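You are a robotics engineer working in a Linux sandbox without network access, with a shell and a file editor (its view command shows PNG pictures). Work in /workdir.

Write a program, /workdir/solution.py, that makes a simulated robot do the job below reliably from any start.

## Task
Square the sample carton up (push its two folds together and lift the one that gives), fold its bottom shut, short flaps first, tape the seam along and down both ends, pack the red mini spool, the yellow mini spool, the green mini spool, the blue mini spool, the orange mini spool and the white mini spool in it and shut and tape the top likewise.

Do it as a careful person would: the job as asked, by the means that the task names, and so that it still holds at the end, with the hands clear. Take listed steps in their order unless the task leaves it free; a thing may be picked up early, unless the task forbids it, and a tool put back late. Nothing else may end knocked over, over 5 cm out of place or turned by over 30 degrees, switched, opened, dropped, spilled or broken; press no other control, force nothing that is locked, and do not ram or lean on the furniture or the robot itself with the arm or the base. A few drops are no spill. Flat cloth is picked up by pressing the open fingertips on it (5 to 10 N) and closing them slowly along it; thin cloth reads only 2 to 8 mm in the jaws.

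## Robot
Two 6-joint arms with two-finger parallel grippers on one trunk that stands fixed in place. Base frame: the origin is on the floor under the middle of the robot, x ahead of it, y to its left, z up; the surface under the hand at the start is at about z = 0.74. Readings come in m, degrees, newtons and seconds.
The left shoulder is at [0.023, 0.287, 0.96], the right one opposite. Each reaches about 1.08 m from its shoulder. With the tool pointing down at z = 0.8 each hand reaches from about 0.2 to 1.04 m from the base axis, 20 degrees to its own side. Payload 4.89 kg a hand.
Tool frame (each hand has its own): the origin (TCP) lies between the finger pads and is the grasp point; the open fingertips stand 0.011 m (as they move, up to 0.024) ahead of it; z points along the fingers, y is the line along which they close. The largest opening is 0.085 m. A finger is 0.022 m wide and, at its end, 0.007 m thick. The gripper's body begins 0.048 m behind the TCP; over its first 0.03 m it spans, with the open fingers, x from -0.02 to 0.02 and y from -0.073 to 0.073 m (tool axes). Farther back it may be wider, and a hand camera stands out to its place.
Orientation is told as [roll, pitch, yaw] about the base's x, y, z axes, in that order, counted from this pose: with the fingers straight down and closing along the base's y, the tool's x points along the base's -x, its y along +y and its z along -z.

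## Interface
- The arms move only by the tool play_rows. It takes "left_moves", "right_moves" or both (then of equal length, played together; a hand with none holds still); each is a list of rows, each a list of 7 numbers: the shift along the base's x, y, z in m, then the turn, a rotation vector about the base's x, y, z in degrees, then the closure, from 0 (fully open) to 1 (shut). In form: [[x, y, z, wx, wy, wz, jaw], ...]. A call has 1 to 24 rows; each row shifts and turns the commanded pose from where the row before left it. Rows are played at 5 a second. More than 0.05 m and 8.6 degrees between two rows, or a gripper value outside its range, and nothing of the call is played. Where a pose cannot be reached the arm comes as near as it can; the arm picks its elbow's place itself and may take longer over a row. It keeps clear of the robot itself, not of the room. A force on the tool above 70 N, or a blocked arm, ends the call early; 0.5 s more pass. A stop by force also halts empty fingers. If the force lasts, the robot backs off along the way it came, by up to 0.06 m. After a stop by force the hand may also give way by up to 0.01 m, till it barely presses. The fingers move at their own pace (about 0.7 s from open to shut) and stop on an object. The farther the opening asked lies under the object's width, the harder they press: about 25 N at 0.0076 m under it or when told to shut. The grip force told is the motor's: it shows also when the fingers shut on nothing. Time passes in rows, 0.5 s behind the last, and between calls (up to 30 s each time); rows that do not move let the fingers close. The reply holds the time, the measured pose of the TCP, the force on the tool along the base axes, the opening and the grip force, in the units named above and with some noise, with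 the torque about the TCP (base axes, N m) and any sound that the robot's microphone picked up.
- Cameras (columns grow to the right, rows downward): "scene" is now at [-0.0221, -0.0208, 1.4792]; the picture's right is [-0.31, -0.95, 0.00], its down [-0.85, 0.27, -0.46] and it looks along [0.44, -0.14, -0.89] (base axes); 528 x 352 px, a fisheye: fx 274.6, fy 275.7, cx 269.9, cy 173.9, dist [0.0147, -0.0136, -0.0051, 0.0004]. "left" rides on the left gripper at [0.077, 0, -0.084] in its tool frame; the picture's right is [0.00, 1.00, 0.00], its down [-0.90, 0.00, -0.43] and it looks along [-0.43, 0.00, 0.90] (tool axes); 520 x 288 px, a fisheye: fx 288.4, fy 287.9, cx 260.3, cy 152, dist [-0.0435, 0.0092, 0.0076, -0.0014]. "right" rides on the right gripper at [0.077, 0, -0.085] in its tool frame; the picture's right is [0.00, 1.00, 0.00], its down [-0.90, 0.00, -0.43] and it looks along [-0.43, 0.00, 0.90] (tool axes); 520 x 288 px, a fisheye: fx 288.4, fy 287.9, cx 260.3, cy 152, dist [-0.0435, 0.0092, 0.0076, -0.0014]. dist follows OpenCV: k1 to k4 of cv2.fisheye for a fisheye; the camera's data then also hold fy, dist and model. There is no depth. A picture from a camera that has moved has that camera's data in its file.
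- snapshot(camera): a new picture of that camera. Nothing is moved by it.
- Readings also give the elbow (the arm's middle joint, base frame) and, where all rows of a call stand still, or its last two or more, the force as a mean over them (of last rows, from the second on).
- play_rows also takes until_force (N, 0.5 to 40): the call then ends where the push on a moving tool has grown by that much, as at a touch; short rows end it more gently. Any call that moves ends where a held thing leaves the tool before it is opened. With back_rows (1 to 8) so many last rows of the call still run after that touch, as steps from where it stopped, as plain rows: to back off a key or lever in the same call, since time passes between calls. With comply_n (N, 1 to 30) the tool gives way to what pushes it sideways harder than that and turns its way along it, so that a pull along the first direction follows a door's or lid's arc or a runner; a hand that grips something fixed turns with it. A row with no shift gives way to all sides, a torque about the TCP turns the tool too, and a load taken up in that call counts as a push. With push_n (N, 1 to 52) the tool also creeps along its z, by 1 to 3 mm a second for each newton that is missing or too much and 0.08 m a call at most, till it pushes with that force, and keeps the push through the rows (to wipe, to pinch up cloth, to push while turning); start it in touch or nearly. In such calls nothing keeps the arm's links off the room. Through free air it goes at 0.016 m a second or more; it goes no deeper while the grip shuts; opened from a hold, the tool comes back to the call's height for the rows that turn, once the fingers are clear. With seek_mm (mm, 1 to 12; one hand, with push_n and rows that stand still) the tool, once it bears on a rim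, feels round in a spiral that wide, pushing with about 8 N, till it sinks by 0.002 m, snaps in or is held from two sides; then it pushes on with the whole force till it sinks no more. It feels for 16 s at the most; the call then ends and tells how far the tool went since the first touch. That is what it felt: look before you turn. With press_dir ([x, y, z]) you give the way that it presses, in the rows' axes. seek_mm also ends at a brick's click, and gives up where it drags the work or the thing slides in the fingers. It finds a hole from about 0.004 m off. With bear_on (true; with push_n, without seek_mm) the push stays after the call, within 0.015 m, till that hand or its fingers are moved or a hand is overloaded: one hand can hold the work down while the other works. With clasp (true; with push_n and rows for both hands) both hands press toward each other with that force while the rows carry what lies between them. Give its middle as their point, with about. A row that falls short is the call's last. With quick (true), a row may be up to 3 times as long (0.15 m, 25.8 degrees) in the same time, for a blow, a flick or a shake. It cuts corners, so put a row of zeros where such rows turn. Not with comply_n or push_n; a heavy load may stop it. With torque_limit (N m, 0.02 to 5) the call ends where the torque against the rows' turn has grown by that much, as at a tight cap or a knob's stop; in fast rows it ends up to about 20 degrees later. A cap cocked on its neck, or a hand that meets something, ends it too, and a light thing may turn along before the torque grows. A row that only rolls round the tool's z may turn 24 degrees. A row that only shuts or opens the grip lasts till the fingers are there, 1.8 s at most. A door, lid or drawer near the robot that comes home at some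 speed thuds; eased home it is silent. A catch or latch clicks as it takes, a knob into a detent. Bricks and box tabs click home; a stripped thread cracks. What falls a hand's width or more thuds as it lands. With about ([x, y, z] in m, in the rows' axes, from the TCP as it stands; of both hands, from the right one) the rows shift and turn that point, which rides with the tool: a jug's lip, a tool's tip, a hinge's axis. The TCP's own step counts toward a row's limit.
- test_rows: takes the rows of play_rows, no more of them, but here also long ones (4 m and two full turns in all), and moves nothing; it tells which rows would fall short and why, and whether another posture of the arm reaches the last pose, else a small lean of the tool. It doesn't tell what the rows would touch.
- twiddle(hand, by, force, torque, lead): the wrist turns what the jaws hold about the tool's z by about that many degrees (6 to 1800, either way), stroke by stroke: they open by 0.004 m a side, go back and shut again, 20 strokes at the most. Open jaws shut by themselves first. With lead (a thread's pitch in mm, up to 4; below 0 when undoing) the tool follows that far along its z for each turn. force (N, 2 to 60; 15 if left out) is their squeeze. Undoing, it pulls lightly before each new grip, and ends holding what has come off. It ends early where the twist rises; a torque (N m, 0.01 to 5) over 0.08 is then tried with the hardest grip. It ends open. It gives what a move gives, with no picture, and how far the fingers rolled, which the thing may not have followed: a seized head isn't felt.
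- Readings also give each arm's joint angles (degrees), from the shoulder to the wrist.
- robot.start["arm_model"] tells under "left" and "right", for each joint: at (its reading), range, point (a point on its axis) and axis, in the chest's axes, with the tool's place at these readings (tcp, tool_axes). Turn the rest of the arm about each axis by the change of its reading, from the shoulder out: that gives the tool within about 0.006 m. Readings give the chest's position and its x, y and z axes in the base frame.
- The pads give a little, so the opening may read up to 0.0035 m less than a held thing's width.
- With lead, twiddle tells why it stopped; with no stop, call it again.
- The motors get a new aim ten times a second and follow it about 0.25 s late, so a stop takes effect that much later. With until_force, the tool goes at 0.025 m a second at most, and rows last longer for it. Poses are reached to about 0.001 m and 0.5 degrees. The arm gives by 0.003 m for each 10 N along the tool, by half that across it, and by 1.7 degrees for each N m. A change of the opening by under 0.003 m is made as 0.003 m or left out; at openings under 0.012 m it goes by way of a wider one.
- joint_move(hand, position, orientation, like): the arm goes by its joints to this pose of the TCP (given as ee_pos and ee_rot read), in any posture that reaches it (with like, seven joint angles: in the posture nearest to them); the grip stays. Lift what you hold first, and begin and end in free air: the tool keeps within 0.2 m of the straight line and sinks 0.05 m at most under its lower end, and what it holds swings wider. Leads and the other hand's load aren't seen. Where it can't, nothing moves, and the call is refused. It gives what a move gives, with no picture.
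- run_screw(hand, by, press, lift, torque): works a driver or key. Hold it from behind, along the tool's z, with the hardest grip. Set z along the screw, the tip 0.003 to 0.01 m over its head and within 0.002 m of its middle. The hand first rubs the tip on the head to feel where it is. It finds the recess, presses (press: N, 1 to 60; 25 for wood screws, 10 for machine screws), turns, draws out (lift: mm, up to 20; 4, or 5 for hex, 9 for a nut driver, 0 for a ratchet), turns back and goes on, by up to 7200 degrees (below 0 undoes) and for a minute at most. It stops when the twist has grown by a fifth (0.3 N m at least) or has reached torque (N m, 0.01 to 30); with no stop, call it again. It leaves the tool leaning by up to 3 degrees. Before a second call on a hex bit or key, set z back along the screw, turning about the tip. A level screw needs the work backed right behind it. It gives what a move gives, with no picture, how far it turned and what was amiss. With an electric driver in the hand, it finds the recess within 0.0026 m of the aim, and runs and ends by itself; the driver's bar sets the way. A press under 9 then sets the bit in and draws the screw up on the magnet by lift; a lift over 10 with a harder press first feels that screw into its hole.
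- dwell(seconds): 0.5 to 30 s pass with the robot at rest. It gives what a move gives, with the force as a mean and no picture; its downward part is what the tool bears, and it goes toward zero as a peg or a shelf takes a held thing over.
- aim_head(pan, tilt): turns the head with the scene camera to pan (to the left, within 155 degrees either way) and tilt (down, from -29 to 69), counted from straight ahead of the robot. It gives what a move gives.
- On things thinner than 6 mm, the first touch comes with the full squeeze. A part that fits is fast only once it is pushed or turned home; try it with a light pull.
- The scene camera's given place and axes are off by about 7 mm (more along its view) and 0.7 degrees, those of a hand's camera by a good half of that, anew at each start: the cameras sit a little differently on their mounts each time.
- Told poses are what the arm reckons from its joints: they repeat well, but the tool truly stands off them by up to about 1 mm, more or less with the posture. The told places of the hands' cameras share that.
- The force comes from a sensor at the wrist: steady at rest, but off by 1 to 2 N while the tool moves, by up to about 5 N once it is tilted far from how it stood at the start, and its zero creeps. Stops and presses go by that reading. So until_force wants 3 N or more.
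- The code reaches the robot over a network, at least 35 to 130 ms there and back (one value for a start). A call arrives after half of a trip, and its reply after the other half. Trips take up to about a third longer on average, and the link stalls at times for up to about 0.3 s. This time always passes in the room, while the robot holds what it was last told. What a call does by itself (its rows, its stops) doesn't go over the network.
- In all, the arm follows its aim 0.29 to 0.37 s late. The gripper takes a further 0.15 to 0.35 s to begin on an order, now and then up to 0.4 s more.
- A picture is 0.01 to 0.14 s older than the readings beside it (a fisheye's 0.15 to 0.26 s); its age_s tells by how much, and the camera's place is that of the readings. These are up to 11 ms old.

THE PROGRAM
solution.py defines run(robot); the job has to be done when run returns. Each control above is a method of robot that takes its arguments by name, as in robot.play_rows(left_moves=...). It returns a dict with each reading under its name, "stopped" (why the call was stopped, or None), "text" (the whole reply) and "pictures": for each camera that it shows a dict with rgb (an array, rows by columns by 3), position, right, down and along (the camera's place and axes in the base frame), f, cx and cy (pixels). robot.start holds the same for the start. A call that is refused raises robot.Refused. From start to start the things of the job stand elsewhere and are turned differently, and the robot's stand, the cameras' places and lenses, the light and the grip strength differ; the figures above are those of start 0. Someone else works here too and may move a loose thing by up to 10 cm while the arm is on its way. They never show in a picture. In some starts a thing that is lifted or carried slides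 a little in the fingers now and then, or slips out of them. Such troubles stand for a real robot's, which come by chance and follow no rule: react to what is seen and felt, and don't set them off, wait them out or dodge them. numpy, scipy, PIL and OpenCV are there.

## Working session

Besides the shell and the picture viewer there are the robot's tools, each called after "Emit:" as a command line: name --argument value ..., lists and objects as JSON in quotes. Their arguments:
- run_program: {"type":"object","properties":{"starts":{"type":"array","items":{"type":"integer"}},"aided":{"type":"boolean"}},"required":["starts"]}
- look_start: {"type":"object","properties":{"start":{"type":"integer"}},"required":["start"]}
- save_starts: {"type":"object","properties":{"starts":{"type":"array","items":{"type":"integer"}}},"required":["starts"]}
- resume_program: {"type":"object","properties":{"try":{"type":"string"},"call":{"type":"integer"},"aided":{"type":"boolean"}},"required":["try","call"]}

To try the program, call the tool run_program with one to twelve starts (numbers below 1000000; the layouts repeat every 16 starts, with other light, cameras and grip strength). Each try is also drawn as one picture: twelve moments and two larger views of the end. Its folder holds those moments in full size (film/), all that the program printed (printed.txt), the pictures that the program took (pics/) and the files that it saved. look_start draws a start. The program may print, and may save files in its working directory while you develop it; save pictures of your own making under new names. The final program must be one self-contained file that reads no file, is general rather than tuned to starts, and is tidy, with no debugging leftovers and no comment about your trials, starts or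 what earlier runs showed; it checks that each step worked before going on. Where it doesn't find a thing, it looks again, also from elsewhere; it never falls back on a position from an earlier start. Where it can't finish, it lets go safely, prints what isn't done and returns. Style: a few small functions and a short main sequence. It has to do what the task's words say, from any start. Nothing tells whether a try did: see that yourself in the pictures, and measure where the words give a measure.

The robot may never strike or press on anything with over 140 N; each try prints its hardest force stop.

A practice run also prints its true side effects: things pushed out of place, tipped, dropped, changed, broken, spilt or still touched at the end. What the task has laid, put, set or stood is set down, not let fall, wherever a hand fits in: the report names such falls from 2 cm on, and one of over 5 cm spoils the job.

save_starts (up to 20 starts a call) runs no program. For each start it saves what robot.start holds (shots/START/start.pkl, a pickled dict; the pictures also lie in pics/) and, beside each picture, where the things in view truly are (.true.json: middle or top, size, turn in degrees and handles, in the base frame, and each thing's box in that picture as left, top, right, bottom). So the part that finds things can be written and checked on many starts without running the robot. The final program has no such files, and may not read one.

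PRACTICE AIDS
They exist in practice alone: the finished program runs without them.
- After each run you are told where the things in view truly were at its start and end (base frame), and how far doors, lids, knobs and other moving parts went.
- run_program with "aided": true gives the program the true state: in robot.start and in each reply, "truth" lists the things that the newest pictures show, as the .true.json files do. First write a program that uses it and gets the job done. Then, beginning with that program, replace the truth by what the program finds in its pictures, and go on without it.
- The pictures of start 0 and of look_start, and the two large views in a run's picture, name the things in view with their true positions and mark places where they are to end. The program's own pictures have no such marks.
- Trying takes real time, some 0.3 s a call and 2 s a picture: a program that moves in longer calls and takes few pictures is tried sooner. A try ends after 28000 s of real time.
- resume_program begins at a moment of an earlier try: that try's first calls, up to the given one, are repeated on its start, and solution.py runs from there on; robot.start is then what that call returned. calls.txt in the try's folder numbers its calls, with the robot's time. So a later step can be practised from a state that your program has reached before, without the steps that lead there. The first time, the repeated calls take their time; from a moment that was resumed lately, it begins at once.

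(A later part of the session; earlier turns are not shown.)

View /workdir/pics/all_scene.png

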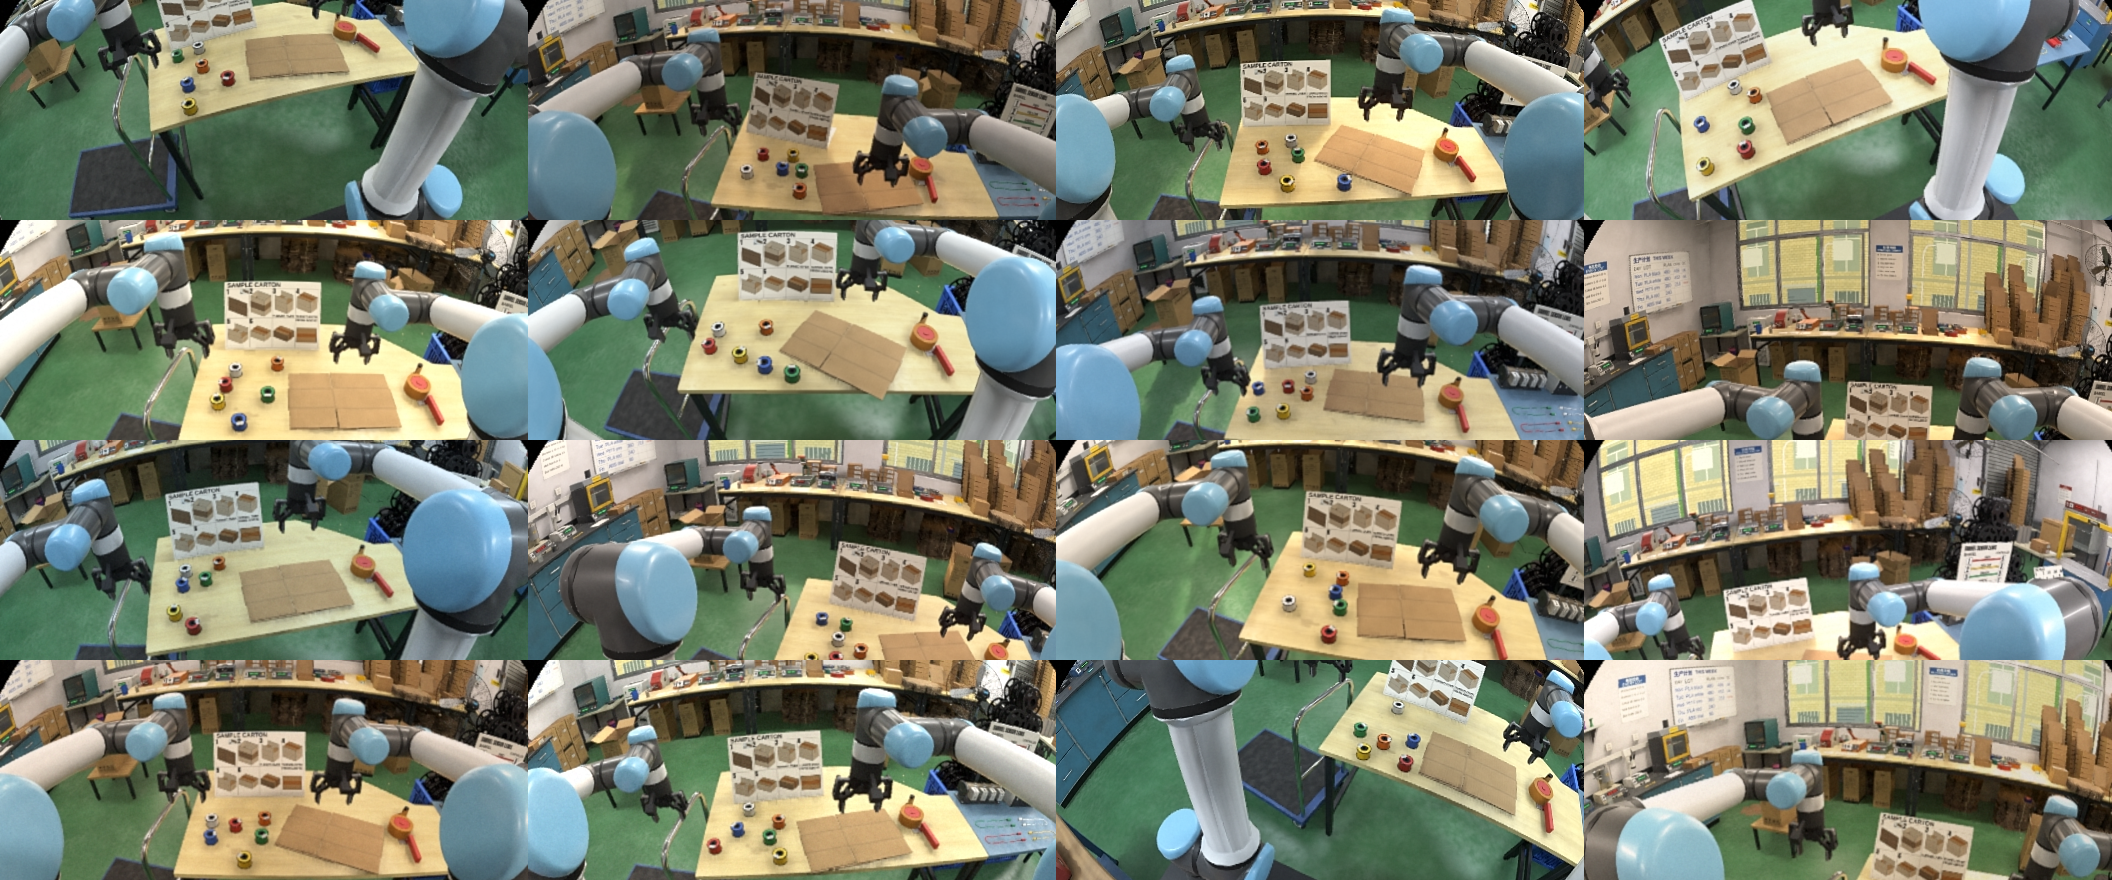

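```bash
mkdir -p /workdir/dev && cd /workdir && cat > dev/base.py <<'E'
import numpy as np, cv2, pickle
from scipy.spatial.transform import Rotation as Rot
R0=np.diag([-1.,1.,-1.])
def rpy(r,p,y): return Rot.from_euler('xyz',[r,p,y],degrees=True).as_matrix()@R0
def rot(ax,deg): 
    ax=np.array(ax,float); return Rot.from_rotvec(ax/np.linalg.norm(ax)*np.radians(deg)).as_matrix()
def V(*a): return np.array(a,float)
def unit(v): v=np.array(v,float); return v/np.linalg.norm(v)
def frame(z,y):
    z=unit(z); y=np.array(y,float); y=unit(y-z*(y@z)); return np.column_stack([np.cross(y,z),y,z])
class Bot:
    def __init__(s,robot):
        s.r=robot; s.last=robot.start; s.cmd={}; s.jaw={}
        for h in('left','right'):
            s.sync(h); s.jaw[h]=float(np.clip(1-s.last[h+'_opening']/0.085,0,1))
            if s.last[h+'_finger_force']>10: s.jaw[h]=1.
    def pose(s,h): return np.array(s.last[h+'_ee_pos']),rpy(*s.last[h+'_ee_rot'])
    def sync(s,h): s.cmd[h]=s.pose(h)
    def move(s,speed=0.04,turn=7.,left=None,right=None,**kw):
        paths={h:(p if isinstance(p,list) else [p]) for h,p in(('left',left),('right',right)) if p is not None}
        rows={h:[] for h in paths}
        for i in range(len(next(iter(paths.values())))):
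            st={};n=1
            for h,p in paths.items():
                w=p[i]; P=s.cmd[h][0] if w[0] is None else np.array(w[0],float); R=s.cmd[h][1] if w[1] is None else w[1]
                if len(w)>2: s.jaw[h]=float(np.clip(1-w[2]/0.085,0,1))
                d=P-s.cmd[h][0]; rv=np.degrees(Rot.from_matrix(R@s.cmd[h][1].T).as_rotvec())
                st[h]=np.r_[d,rv]; s.cmd[h]=(P,R)
                n=max(n,int(np.ceil(np.linalg.norm(d)/speed)),int(np.ceil(np.linalg.norm(rv)/turn)))
            for h in paths: rows[h]+=[[*map(float,st[h]/n),s.jaw[h]]]*n
        N=len(next(iter(rows.values())))
        for i in range(0,N,24):
            s.last=s.r.play_rows(**{h+'_moves':rows[h][i:i+24] for h in rows},**kw)
            if s.last['stopped']:
                print('STOP',s.last['stopped'])
                for h in rows: s.sync(h)
                break
        for h in rows:
            p,R=s.pose(h); print(h,'t',s.last['clock'],p,s.last[h+'_ee_rot'],'err',np.round((p-s.cmd[h][0])*1000,1),'F',s.last[h+'_ft_force'],'M',s.last[h+'_moment'],'op',s.last[h+'_opening'],'q',s.last[h+'_joint angles'])
        return s.last
    def snap(s,c,name=None):
        r=s.r.snapshot(camera=c); p=r['pictures'][c]
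        if name: pickle.dump({'pic':p,'truth':r.get('truth')},open(name+'.pkl','wb'))
        return p
CAMP=V(0.077,0,-0.0845); CAMR=np.column_stack([V(0,1,0),unit(V(-.9023,0,-.4311)),unit(V(-.4311,0,.9023))])
def cam_pose(eye,at,right=(0,1,0)):
    z=unit(np.array(at)-np.array(eye)); x=np.array(right,float); x=unit(x-z*(x@z)); C=np.column_stack([x,np.cross(z,x),z])
    R=C@CAMR.T; return np.array(eye)-R@CAMP,R
E
cat > dev/e1.py <<'E'
def run(robot):
    b=Bot(robot)
    print(robot.start.get('truth'))
    r=robot.aim_head(pan=-12,tilt=45); print(r['text'],list(r.keys()),r.get('pictures',{}).keys())
    b.snap('scene','s0')
    r=b.move(left=cam_pose((0.70,0.0,1.04),(1.0,0.0,0.9)),right=cam_pose((0.62,-0.6,1.05),(0.68,-0.6,0.75)))
    print(r['text'],list(r.keys()),r.get('pictures',{}).keys())
    b.snap('left','l0'); b.snap('right','r0'); b.snap('scene','s1')
E
cat dev/base.py dev/e1.py > solution.py
```

```text
(no output)
```

Emit:
run_program --starts '[4]' --aided true

```text
start 4: the program ran to its end; ended at 5 s after 6 calls; force stops 0; side effects: none; picture: runs/003_start4/film.png
truly, at the start (base frame, m): sample carton middle [0.675, -0.165, 0.742], turned -90.0 degrees; mini spool middle [0.729, 0.193, 0.759], turned 178.0 degrees; sample carton inside top [0.63, -0.165, 0.828], turned -90.0 degrees; mini spool middle [0.643, 0.21, 0.759], turned 109.0 degrees; mini spool middle [0.68, 0.03, 0.759], turned -90.0 degrees; mini spool middle [0.553, 0.123, 0.759], turned -72.0 degrees; mini spool middle [0.852, -0.004, 0.759], turned 62.0 degrees; mini spool middle [0.812, 0.164, 0.759], turned 75.0 degrees; sample carton front bottom flap middle [0.581, -0.165, 0.742], turned to 0.0 degrees (shut 90.0, open 0.0); sample carton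 left bottom flap middle [0.585, -0.13, 0.749], turned to 0.0 degrees (shut 90.0, open 0.0); sample carton left wall middle [0.675, -0.13, 0.749], turned to 2.0 degrees (shut 90.0, open 0.0); sample carton back bottom flap middle [0.581, -0.335, 0.752], turned to 0.0 degrees (shut 90.0, open 0.0); sample carton back wall middle [0.675, -0.335, 0.752], turned to 178.0 degrees (shut 90.0, open 0.0); sample carton front top flap middle [0.769, -0.165, 0.742], turned to 0.0 degrees (shut 90.0, open 0.0); sample carton left top flap middle [0.765, -0.13, 0.749], turned to 0.0 degrees (shut 90.0, open 0.0); sample carton back top flap middle [0.769, -0.335, 0.752], turned to 0.0 degrees (shut 90.0, open 0.0)
truly, at the end (base frame, m): sample carton middle [0.675, -0.165, 0.742], turned -90.0 degrees; mini spool middle [0.729, 0.193, 0.759], turned 178.0 degrees; sample carton inside top [0.63, -0.165, 0.828], turned -90.0 degrees; mini spool middle [0.643, 0.21, 0.759], turned 109.0 degrees; mini spool middle [0.68, 0.03, 0.759], turned -90.0 degrees; mini spool middle [0.553, 0.123, 0.759], turned -72.0 degrees; mini spool middle [0.852, -0.004, 0.759], turned 62.0 degrees; mini spool middle [0.812, 0.164, 0.759], turned 75.0 degrees; red tape gun middle [0.689, -0.588, 0.769], turned 5.0 degrees; sample carton right wall middle [0.675, -0.37, 0.745], turned to 2.0 degrees (shut 90.0, open 0.0); sample carton left top flap middle [0.765, -0.13, 0.749], turned to 0.0 degrees (shut 90.0, open 0.0); carton leaflet middle [1.064, 0.02, 0.873], turned -90.0 degrees; sample carton right bottom flap middle [0.585, -0.37, 0.745], turned to -0.0 degrees (shut 90.0, open 0.0); sample carton back wall middle [0.675, -0.335, 0.752], turned to 178.0 degrees (shut 90.0, open 0.0);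 sample carton front top flap middle [0.769, -0.165, 0.742], turned to 0.0 degrees (shut 90.0, open 0.0); sample carton left wall middle [0.675, -0.13, 0.749], turned to 2.0 degrees (shut 90.0, open 0.0)
truly, parts that move: sample carton front bottom flap turns from 90 (shut) to 0 (open) degrees: 0 at the start, 0 to 0 on the way, 0 at the end; sample carton left bottom flap turns from 90 (shut) to 0 (open) degrees: 0 at the start, 0 to 0 on the way, 0 at the end; sample carton left wall turns from 90 (shut) to 0 (open) degrees: 2 at the start, 2 to 2 on the way, 2 at the end; sample carton back bottom flap turns from 90 (shut) to 0 (open) degrees: 0 at the start, 0 to 0 on the way, 0 at the end; sample carton back wall turns from 90 (shut) to 0 (open) degrees: 178 at the start, 178 to 178 on the way, 178 at the end; sample carton front top flap turns from 90 (shut) to 0 (open) degrees: 0 at the start, 0 to 0 on the way, 0 at the end; sample carton left top flap turns from 90 (shut) to 0 (open) degrees: 0 at the start, 0 to 0 on the way, 0 at the end; sample carton back top flap turns from 90 (shut) to 0 (open) degrees: 0 at the start, 0 to 0 on the way, 0 at the end
9, 1.3849]
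right_ee_pos: [0.6201, -0.2253, 0.9826]
right_ee_rot: [0.0, 0.0, 0.0]
right_ft_force: [0.1, 0.0, -0.1]
right_moment: [0.0, 0.02, 0.01]
right_opening: 0.0853
right_finger_force: 0.0
right_joint angles: [6.1, 15.5, 0.0, 96.2, 111.7, 90.0, 6.1]
right_elbow: [0.1721, -0.401, 1.37]
chest position: [0.0001, -0.0001, 0.9598]
chest axes: [[1.0, 0.0, 0.0], [0.0, 1.0, 0.0], [0.0, 0.0, 1.0]]
head pan, tilt: [-12.0, 45.0] ['stopped', 'text', 'clock', 'left_ee_pos', 'left_ee_rot', 'left_ft_force', 'left_moment', 'left_opening', 'left_finger_force', 'left_joint angles', 'left_elbow', 'right_ee_pos', 'right_ee_rot', 'right_ft_force', 'right_moment', 'right_opening', 'right_finger_force', 'right_joint angles', 'right_elbow', 'chest position', 'chest axes', 'head pan, tilt', 'truth', 'pictures'] dict_keys([])
left t 4.8 [8.1300e-01 9.0000e-04 1.0239e+00] [0.0, -39.5, 0.1] err [-0.1  0.9  0.2] F [-0.7, -0.2, -1.2] M [0.03, -0.18, 0.03] op 0.0853 q [24.4, 39.7, 0.0, 70.7, 147.2, 105.3, 19.4]
right t 4.8 [ 0.6745 -0.5988  0.9506] [0.0, 14.5, 0.0] err [0.6 1.2 1.4] F [-0.8, 0.0, 0.1] M [0.01, -0.17, 0.0] op 0.0853 q [-25.9, 30.3, 0.0, 77.4, 94.7, 96.2, -25.2]
clock: 4.8
left_ee_pos: [0.813, 0.0009, 1.0239]
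left_ee_rot: [0.0, -39.5, 0.1]
left_ft_force: [-0.7, -0.2, -1.2]
left_moment: [0.03, -0.18, 0.03]
left_opening: 0.0853
left_finger_force: 0.1
left_joint angles: [24.4, 39.7, 0.0, 70.7, 147.2, 105.3, 19.4]
left_elbow: [0.3039, 0.3009, 1.2871]
right_ee_pos: [0.6745, -0.5988, 0.9506]
right_ee_rot: [0.0, 14.5, 0.0]
right_ft_force: [-0.8, 0.0, 0.1]
right_moment: [0.01, -0.17, 0.0]
right_opening: 0.0853
right_finger_force: 0.1
right_joint angles: [-25.9, 30.3, 0.0, 77.4, 94.7, 96.2, -25.2]
right_elbow: [0.2559, -0.5069, 1.3272]
left joints allow a turn about the tool's z of: [190.0, -150.0]
right joints allow a turn about the tool's z of: [200.0, -150.0]
chest position: [0.0001, -0.0001, 0.9598]
chest axes: [[1.0, 0.0, 0.0], [0.0, 1.0, 0.0], [0.0, 0.0, 1.0]]
head pan, tilt: [-12.0, 45.0] ['stopped', 'text', 'clock', 'left_ee_pos', 'left_ee_rot', 'left_ft_force', 'left_moment', 'left_opening', 'left_finger_force', 'left_joint angles', 'left_elbow', 'right_ee_pos', 'right_ee_rot', 'right_ft_force', 'right_moment', 'right_opening', 'right_finger_force', 'right_joint angles', 'right_elbow', "left joints allow a turn about the tool's z of", "right joints allow a turn about the tool's z of", 'chest position', 'chest axes', 'head pan, tilt', 'truth', 'pictures'] dict_keys([])
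```

```bash
cd /workdir; ls runs/003_start4 runs/003_start4/*/; cat runs/003_start4/calls.txt; python3 -c "
import pickle,numpy as np
from PIL import Image
for n in ['l0','r0']:
  d=pickle.load(open(f'runs/003_start4/{n}.pkl','rb'))
  Image.fromarray(d['pic']['rgb'][::-1,::-1]).resize((1560,864),Image.LANCZOS).save(f'pics/{n}.png')
  for t in d['truth']:
    if 'gun' in t['name'] or 'leaf' in t['name'] or 'tape' in t['name']: print(t)
"
```

```text
runs/003_start4:
calls.txt
film
film.png
l0.pkl
pics
printed.txt
r0.pkl
s0.pkl
s1.pkl
solution.py

runs/003_start4/film/:
00_0s.png
01_0s.png
02_1s.png
03_1s.png
04_1s.png
05_1s.png
06_5s.png
07_5s.png
08_5s.png
09_5s.png
10_5s.png
11_5s.png

runs/003_start4/pics/:
000_left.json
000_left.png
000_right.json
000_right.png
000_scene.json
000_scene.png
002_scene.json
002_scene.png
004_left.json
004_left.png
005_right.json
005_right.png
006_scene.json
006_scene.png
1 1.2 s aim_head
2 1.3 s snapshot
3 4.8 s play_rows
4 4.8 s snapshot
5 4.9 s snapshot
6 5.0 s snapshot
{'name': 'red tape gun', 'centre': [0.689, -0.588, 0.769], 'size': [0.307, 0.125, 0.058], 'yaw': 5.0, 'tilt': 0, 'foot_top_z': [0.74, 0.798], 'handles': [[0.597, -0.613, 0.769]]}
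{'name': 'carton leaflet', 'centre': [1.064, 0.02, 0.873], 'size': [0.42, 0.193, 0.265], 'yaw': -90.0, 'tilt': 0, 'foot_top_z': [0.74, 1.005]}
{'name': 'red tape gun', 'centre': [0.689, -0.588, 0.769], 'size': [0.307, 0.125, 0.058], 'yaw': 5.0, 'tilt': 0, 'foot_top_z': [0.74, 0.798], 'handles': [[0.597, -0.613, 0.769]]}
{'name': 'carton leaflet', 'centre': [1.064, 0.02, 0.873], 'size': [0.42, 0.193, 0.265], 'yaw': -90.0, 'tilt': 0, 'foot_top_z': [0.74, 1.005]}
```

View /workdir/pics/l0.png

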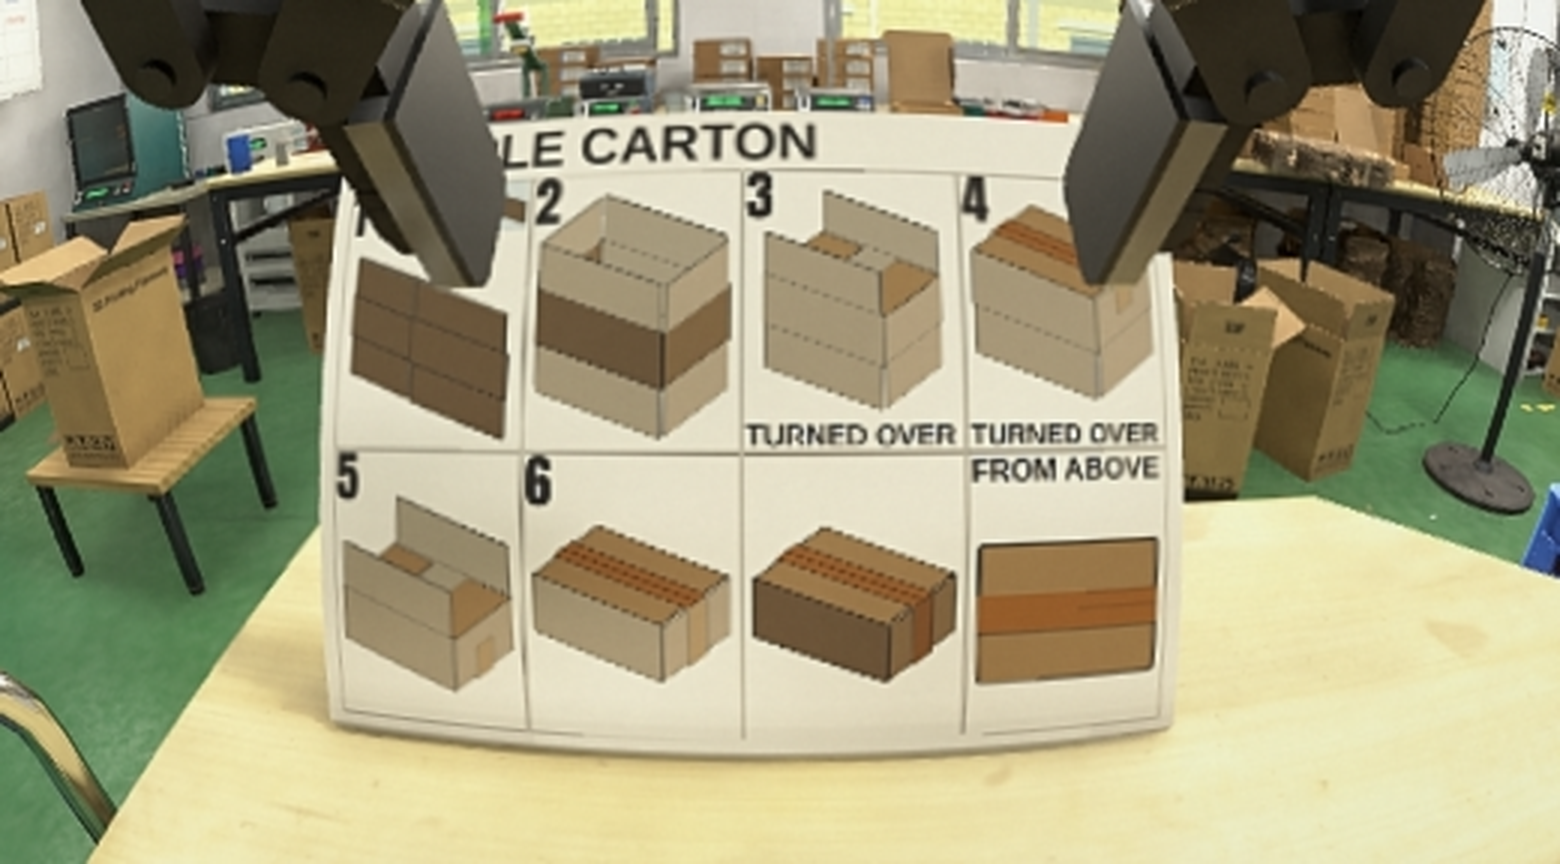

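View /workdir/pics/r0.png

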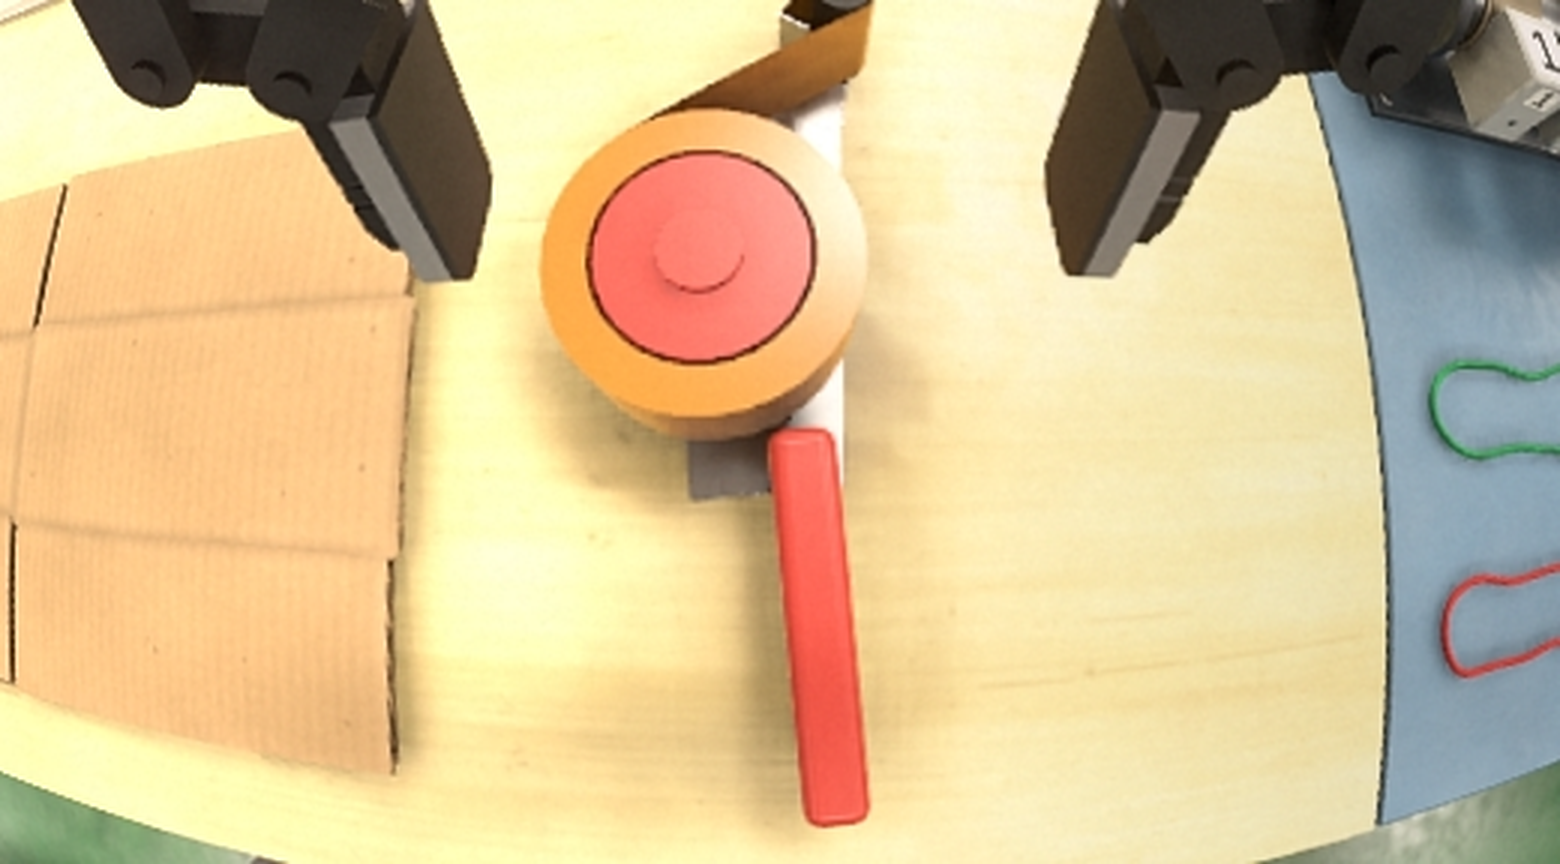

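View /workdir/runs/003_start4/film.png

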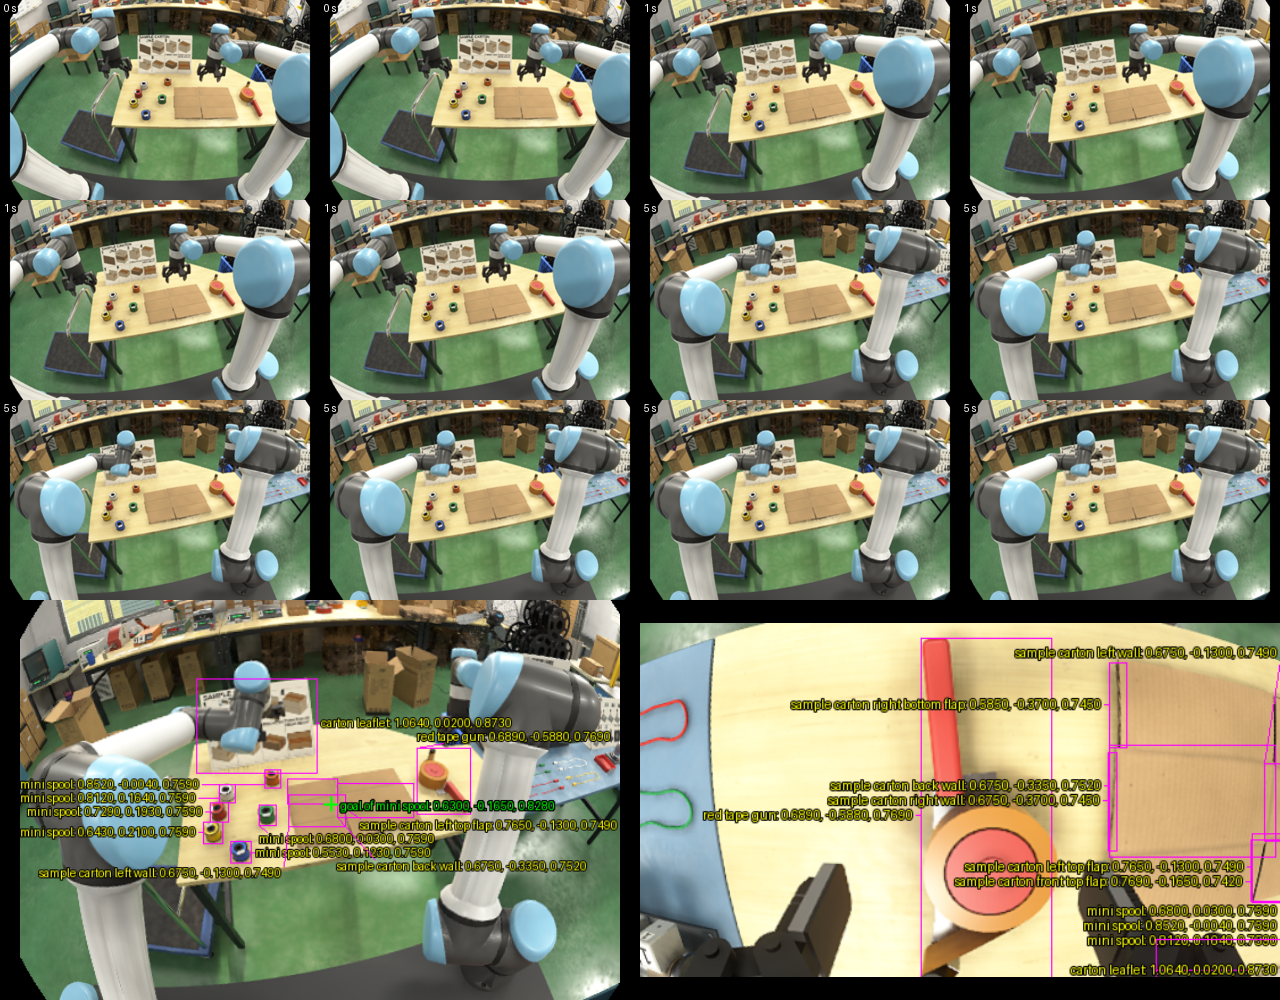

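```bash
cd /workdir; cat > dev/e1.py <<'E'
def run(robot):
    b=Bot(robot)
    r=robot.aim_head(pan=-12,tilt=45)
    def view(eye,at,name,right=(0,1,0)):
        b.move(right=cam_pose(eye,at,right)); robot.dwell(seconds=0.5); b.snap('right',name)
    view((0.72,-0.59,1.05),(0.72,-0.59,0.75),'r0')
    view((0.81,-0.60,0.96),(0.81,-0.60,0.75),'r1')
    view((0.80,-0.50,0.96),(0.81,-0.60,0.77),'r2',(1,0,0))
    view((0.80,-0.60,1.05),(0.81,-0.60,0.77),'r3',(0,1,0))
    view((0.80,-0.75,0.92),(0.80,-0.60,0.77),'r4',(-1,0,0))
    view((0.66,-0.80,0.95),(0.66,-0.60,0.77),'r5',(-1,0,0))
    view((0.60,-0.60,1.0),(0.60,-0.60,0.77),'r6',(0,1,0))
    view((0.35,-0.42,0.80),(0.55,-0.42,0.745),'r7',(0,1,0))
    view((0.35,-0.08,0.80),(0.55,-0.08,0.745),'r8',(0,1,0))
E
cat dev/base.py dev/e1.py > solution.py
cat > dev/show.py <<'E'
import sys,pickle,glob,numpy as np
from PIL import Image,ImageDraw
# usage: show.py run cols scale names...
run=sorted(glob.glob('/workdir/runs/*'))[-1] if sys.argv[1]=='last' else glob.glob(f'/workdir/runs/{sys.argv[1]}_*')[0]
cols=int(sys.argv[2]); sc=float(sys.argv[3]); ims=[]
names=sys.argv[4:]
fs=[]
for n in names: fs+=sorted(glob.glob(f'{run}/{n}.pkl'))
for f in fs:
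    a=pickle.load(open(f,'rb'))['pic']['rgb']
    if a.shape[0]==288: a=a[::-1,::-1]
    im=Image.fromarray(a); im=im.resize((int(im.width*sc),int(im.height*sc)),Image.LANCZOS); ImageDraw.Draw(im).text((3,3),f.split('/')[-1][:-4],fill=(255,0,255)); ims.append(im)
W=max(i.width for i in ims);H=max(i.height for i in ims)
o=Image.new('RGB',(W*cols,H*((len(ims)+cols-1)//cols)))
for k,i in enumerate(ims): o.paste(i,(k%cols*W,k//cols*H))
o.save('/workdir/pics/v.png')
E
```

```text
(no output)
```

Emit:
run_program --starts '[4]' --aided true

```text
start 4: the program ran to its end; ended at 40 s after 28 calls; force stops 0; side effects: none; picture: runs/004_start4/film.png
truly, at the start (base frame, m): sample carton middle [0.675, -0.165, 0.742], turned -90.0 degrees; mini spool middle [0.729, 0.193, 0.759], turned 178.0 degrees; sample carton inside top [0.63, -0.165, 0.828], turned -90.0 degrees; mini spool middle [0.643, 0.21, 0.759], turned 109.0 degrees; mini spool middle [0.68, 0.03, 0.759], turned -90.0 degrees; mini spool middle [0.553, 0.123, 0.759], turned -72.0 degrees; mini spool middle [0.852, -0.004, 0.759], turned 62.0 degrees; mini spool middle [0.812, 0.164, 0.759], turned 75.0 degrees; sample carton front bottom flap middle [0.581, -0.165, 0.742], turned to 0.0 degrees (shut 90.0, open 0.0); sample carton left bottom flap middle [0.585, -0.13, 0.749], turned to 0.0 degrees (shut 90.0, open 0.0); sample carton left wall middle [0.675, -0.13, 0.749], turned to 2.0 degrees (shut 90.0, open 0.0); sample carton back bottom flap middle [0.581, -0.335, 0.752], turned to 0.0 degrees (shut 90.0, open 0.0); sample carton back wall middle [0.675, -0.335, 0.752], turned to 178.0 degrees (shut 90.0, open 0.0); sample carton front top flap middle [0.769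, -0.165, 0.742], turned to 0.0 degrees (shut 90.0, open 0.0); sample carton left top flap middle [0.765, -0.13, 0.749], turned to 0.0 degrees (shut 90.0, open 0.0); sample carton back top flap middle [0.769, -0.335, 0.752], turned to 0.0 degrees (shut 90.0, open 0.0)
truly, at the end (base frame, m): sample carton middle [0.675, -0.165, 0.742], turned -90.0 degrees; mini spool middle [0.729, 0.193, 0.759], turned 178.0 degrees; sample carton inside top [0.63, -0.165, 0.828], turned -90.0 degrees; mini spool middle [0.643, 0.21, 0.759], turned 109.0 degrees; mini spool middle [0.68, 0.03, 0.759], turned -90.0 degrees; mini spool middle [0.553, 0.123, 0.759], turned -72.0 degrees; mini spool middle [0.852, -0.004, 0.759], turned 62.0 degrees; mini spool middle [0.812, 0.164, 0.759], turned 75.0 degrees; sample carton left bottom flap middle [0.585, -0.13, 0.749], turned to 0.0 degrees (shut 90.0, open 0.0); sample carton front bottom flap middle [0.581, -0.165, 0.742], turned to 0.0 degrees (shut 90.0, open 0.0); sample carton left wall middle [0.675, -0.13, 0.749], turned to 2.0 degrees (shut 90.0, open 0.0); sample carton back bottom flap middle [0.581, -0.335, 0.752], turned to 0.0 degrees (shut 90.0, open 0.0); sample carton left top flap middle [0.765, -0.13, 0.749], turned to 0.0 degrees (shut 90.0, open 0.0); sample carton right bottom flap middle [0.585, -0.37, 0.745], turned to -0.0 degrees (shut 90.0, open 0.0); sample carton front top flap middle [0.769, -0.165, 0.742], turned to 0.0 degrees (shut 90.0, open 0.0); sample carton back wall middle [0.675, -0.335, 0.752], turned to 178.0 degrees (shut 90.0, open 0.0)
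truly, parts that move: sample carton front bottom flap turns from 90 (shut) to 0 (open) degrees: 0 at the start, 0 to 0 on the way, 0 at the end; sample carton left bottom flap turns from 90 (shut) to 0 (open) degrees: 0 at the start, 0 to 0 on the way, 0 at the end; sample carton left wall turns from 90 (shut) to 0 (open) degrees: 2 at the start, 2 to 2 on the way, 2 at the end; sample carton back bottom flap turns from 90 (shut) to 0 (open) degrees: 0 at the start, 0 to 0 on the way, 0 at the end; sample carton back wall turns from 90 (shut) to 0 (open) degrees: 178 at the start, 178 to 178 on the way, 178 at the end; sample carton front top flap turns from 90 (shut) to 0 (open) degrees: 0 at the start, 0 to 0 on the way, 0 at the end; sample carton left top flap turns from 90 (shut) to 0 (open) degrees: 0 at the start, 0 to 0 on the way, 0 at the end; sample carton back top flap turns from 90 (shut) to 0 (open) degrees: 0 at the start, 0 to 0 on the way, 0 at the end
right t 4.7 [ 0.754  -0.5891  0.9412] [0.1, 25.6, -0.1] err [1.  0.9 0.6] F [-1.7, 0.2, 1.0] M [-0.02, -0.34, 0.0] op 0.0853 q [-21.4, 49.6, 0.0, 45.6, 71.1, 99.0, -19.4]
right t 8.1 [ 0.8425 -0.5995  0.8507] [0.0, 25.4, -0.1] err [-0.5  0.5  0.1] F [-1.5, 0.6, 0.2] M [-0.06, -0.27, 0.02] op 0.0853 q [-20.0, 78.9, 0.0, 1.1, 56.0, 98.4, -18.2]
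right t 13.6 [ 0.8052 -0.5805  0.8786] [2.2, -2.5, -88.7] err [ 0.1 -0.3 -0.1] F [0.2, 0.1, -0.5] M [-0.01, 0.03, 0.01] op 0.0853 q [-21.8, 41.6, 0.0, 73.0, 117.6, 91.4, 66.8]
right t 18.1 [ 0.8349 -0.5996  0.9383] [-0.5, 22.1, -3.4] err [-2.   0.4 -3.5] F [-1.4, 0.3, 0.6] M [-0.04, -0.25, 0.01] op 0.0853 q [-20.6, 71.6, 0.0, 3.0, 53.5, 96.9, -16.1]
right t 22.7 [ 0.798  -0.6487  0.8634] [1.7, -20.5, 86.7] err [-2.   0.5 -2.6] F [0.2, 1.4, 1.1] M [-0.19, 0.04, 0.06] op 0.0853 q [-32.6, 49.6, 0.0, 59.0, 96.7, 73.1, -121.3]
right t 26.1 [ 0.6592 -0.6947  0.8985] [1.9, -23.4, 86.5] err [-0.8  1.8 -2.9] F [0.1, 1.2, 1.0] M [-0.19, 0.02, 0.07] op 0.0853 q [-42.6, 34.5, 0.0, 79.8, 97.5, 73.3, -132.0]
right t 31.8 [ 0.6308 -0.5998  0.8876] [-0.7, 24.3, -3.2] err [-2.2  0.2 -3. ] F [-1.5, 0.1, 0.2] M [-0.01, -0.24, -0.02] op 0.0853 q [-26.4, 33.6, 0.0, 81.8, 93.1, 99.9, -21.3]
right t 35.6 [ 0.482  -0.4401  0.8111] [3.2, -41.0, -4.0] err [ 17.7 -20.1   8.3] F [3.1, 1.4, -2.0] M [-0.14, 0.21, -0.12] op 0.0853 q [-35.4, 32.3, 0.0, 159.8, 227.2, 67.1, -25.2]
right t 39.2 [ 0.4825 -0.1     0.8109] [3.1, -41.2, -4.2] err [ 18.2 -20.    8.1] F [2.1, 0.6, -2.5] M [-0.04, 0.07, -0.02] op 0.0853 q [31.5, 33.0, 0.0, 135.3, 205.2, 109.9, 27.9]
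```

```bash
cd /workdir; python3 dev/show.py last 2 1.8 r0 r1 r2 r4 r5 r6 r7 r8
```

```text
(no output)
```

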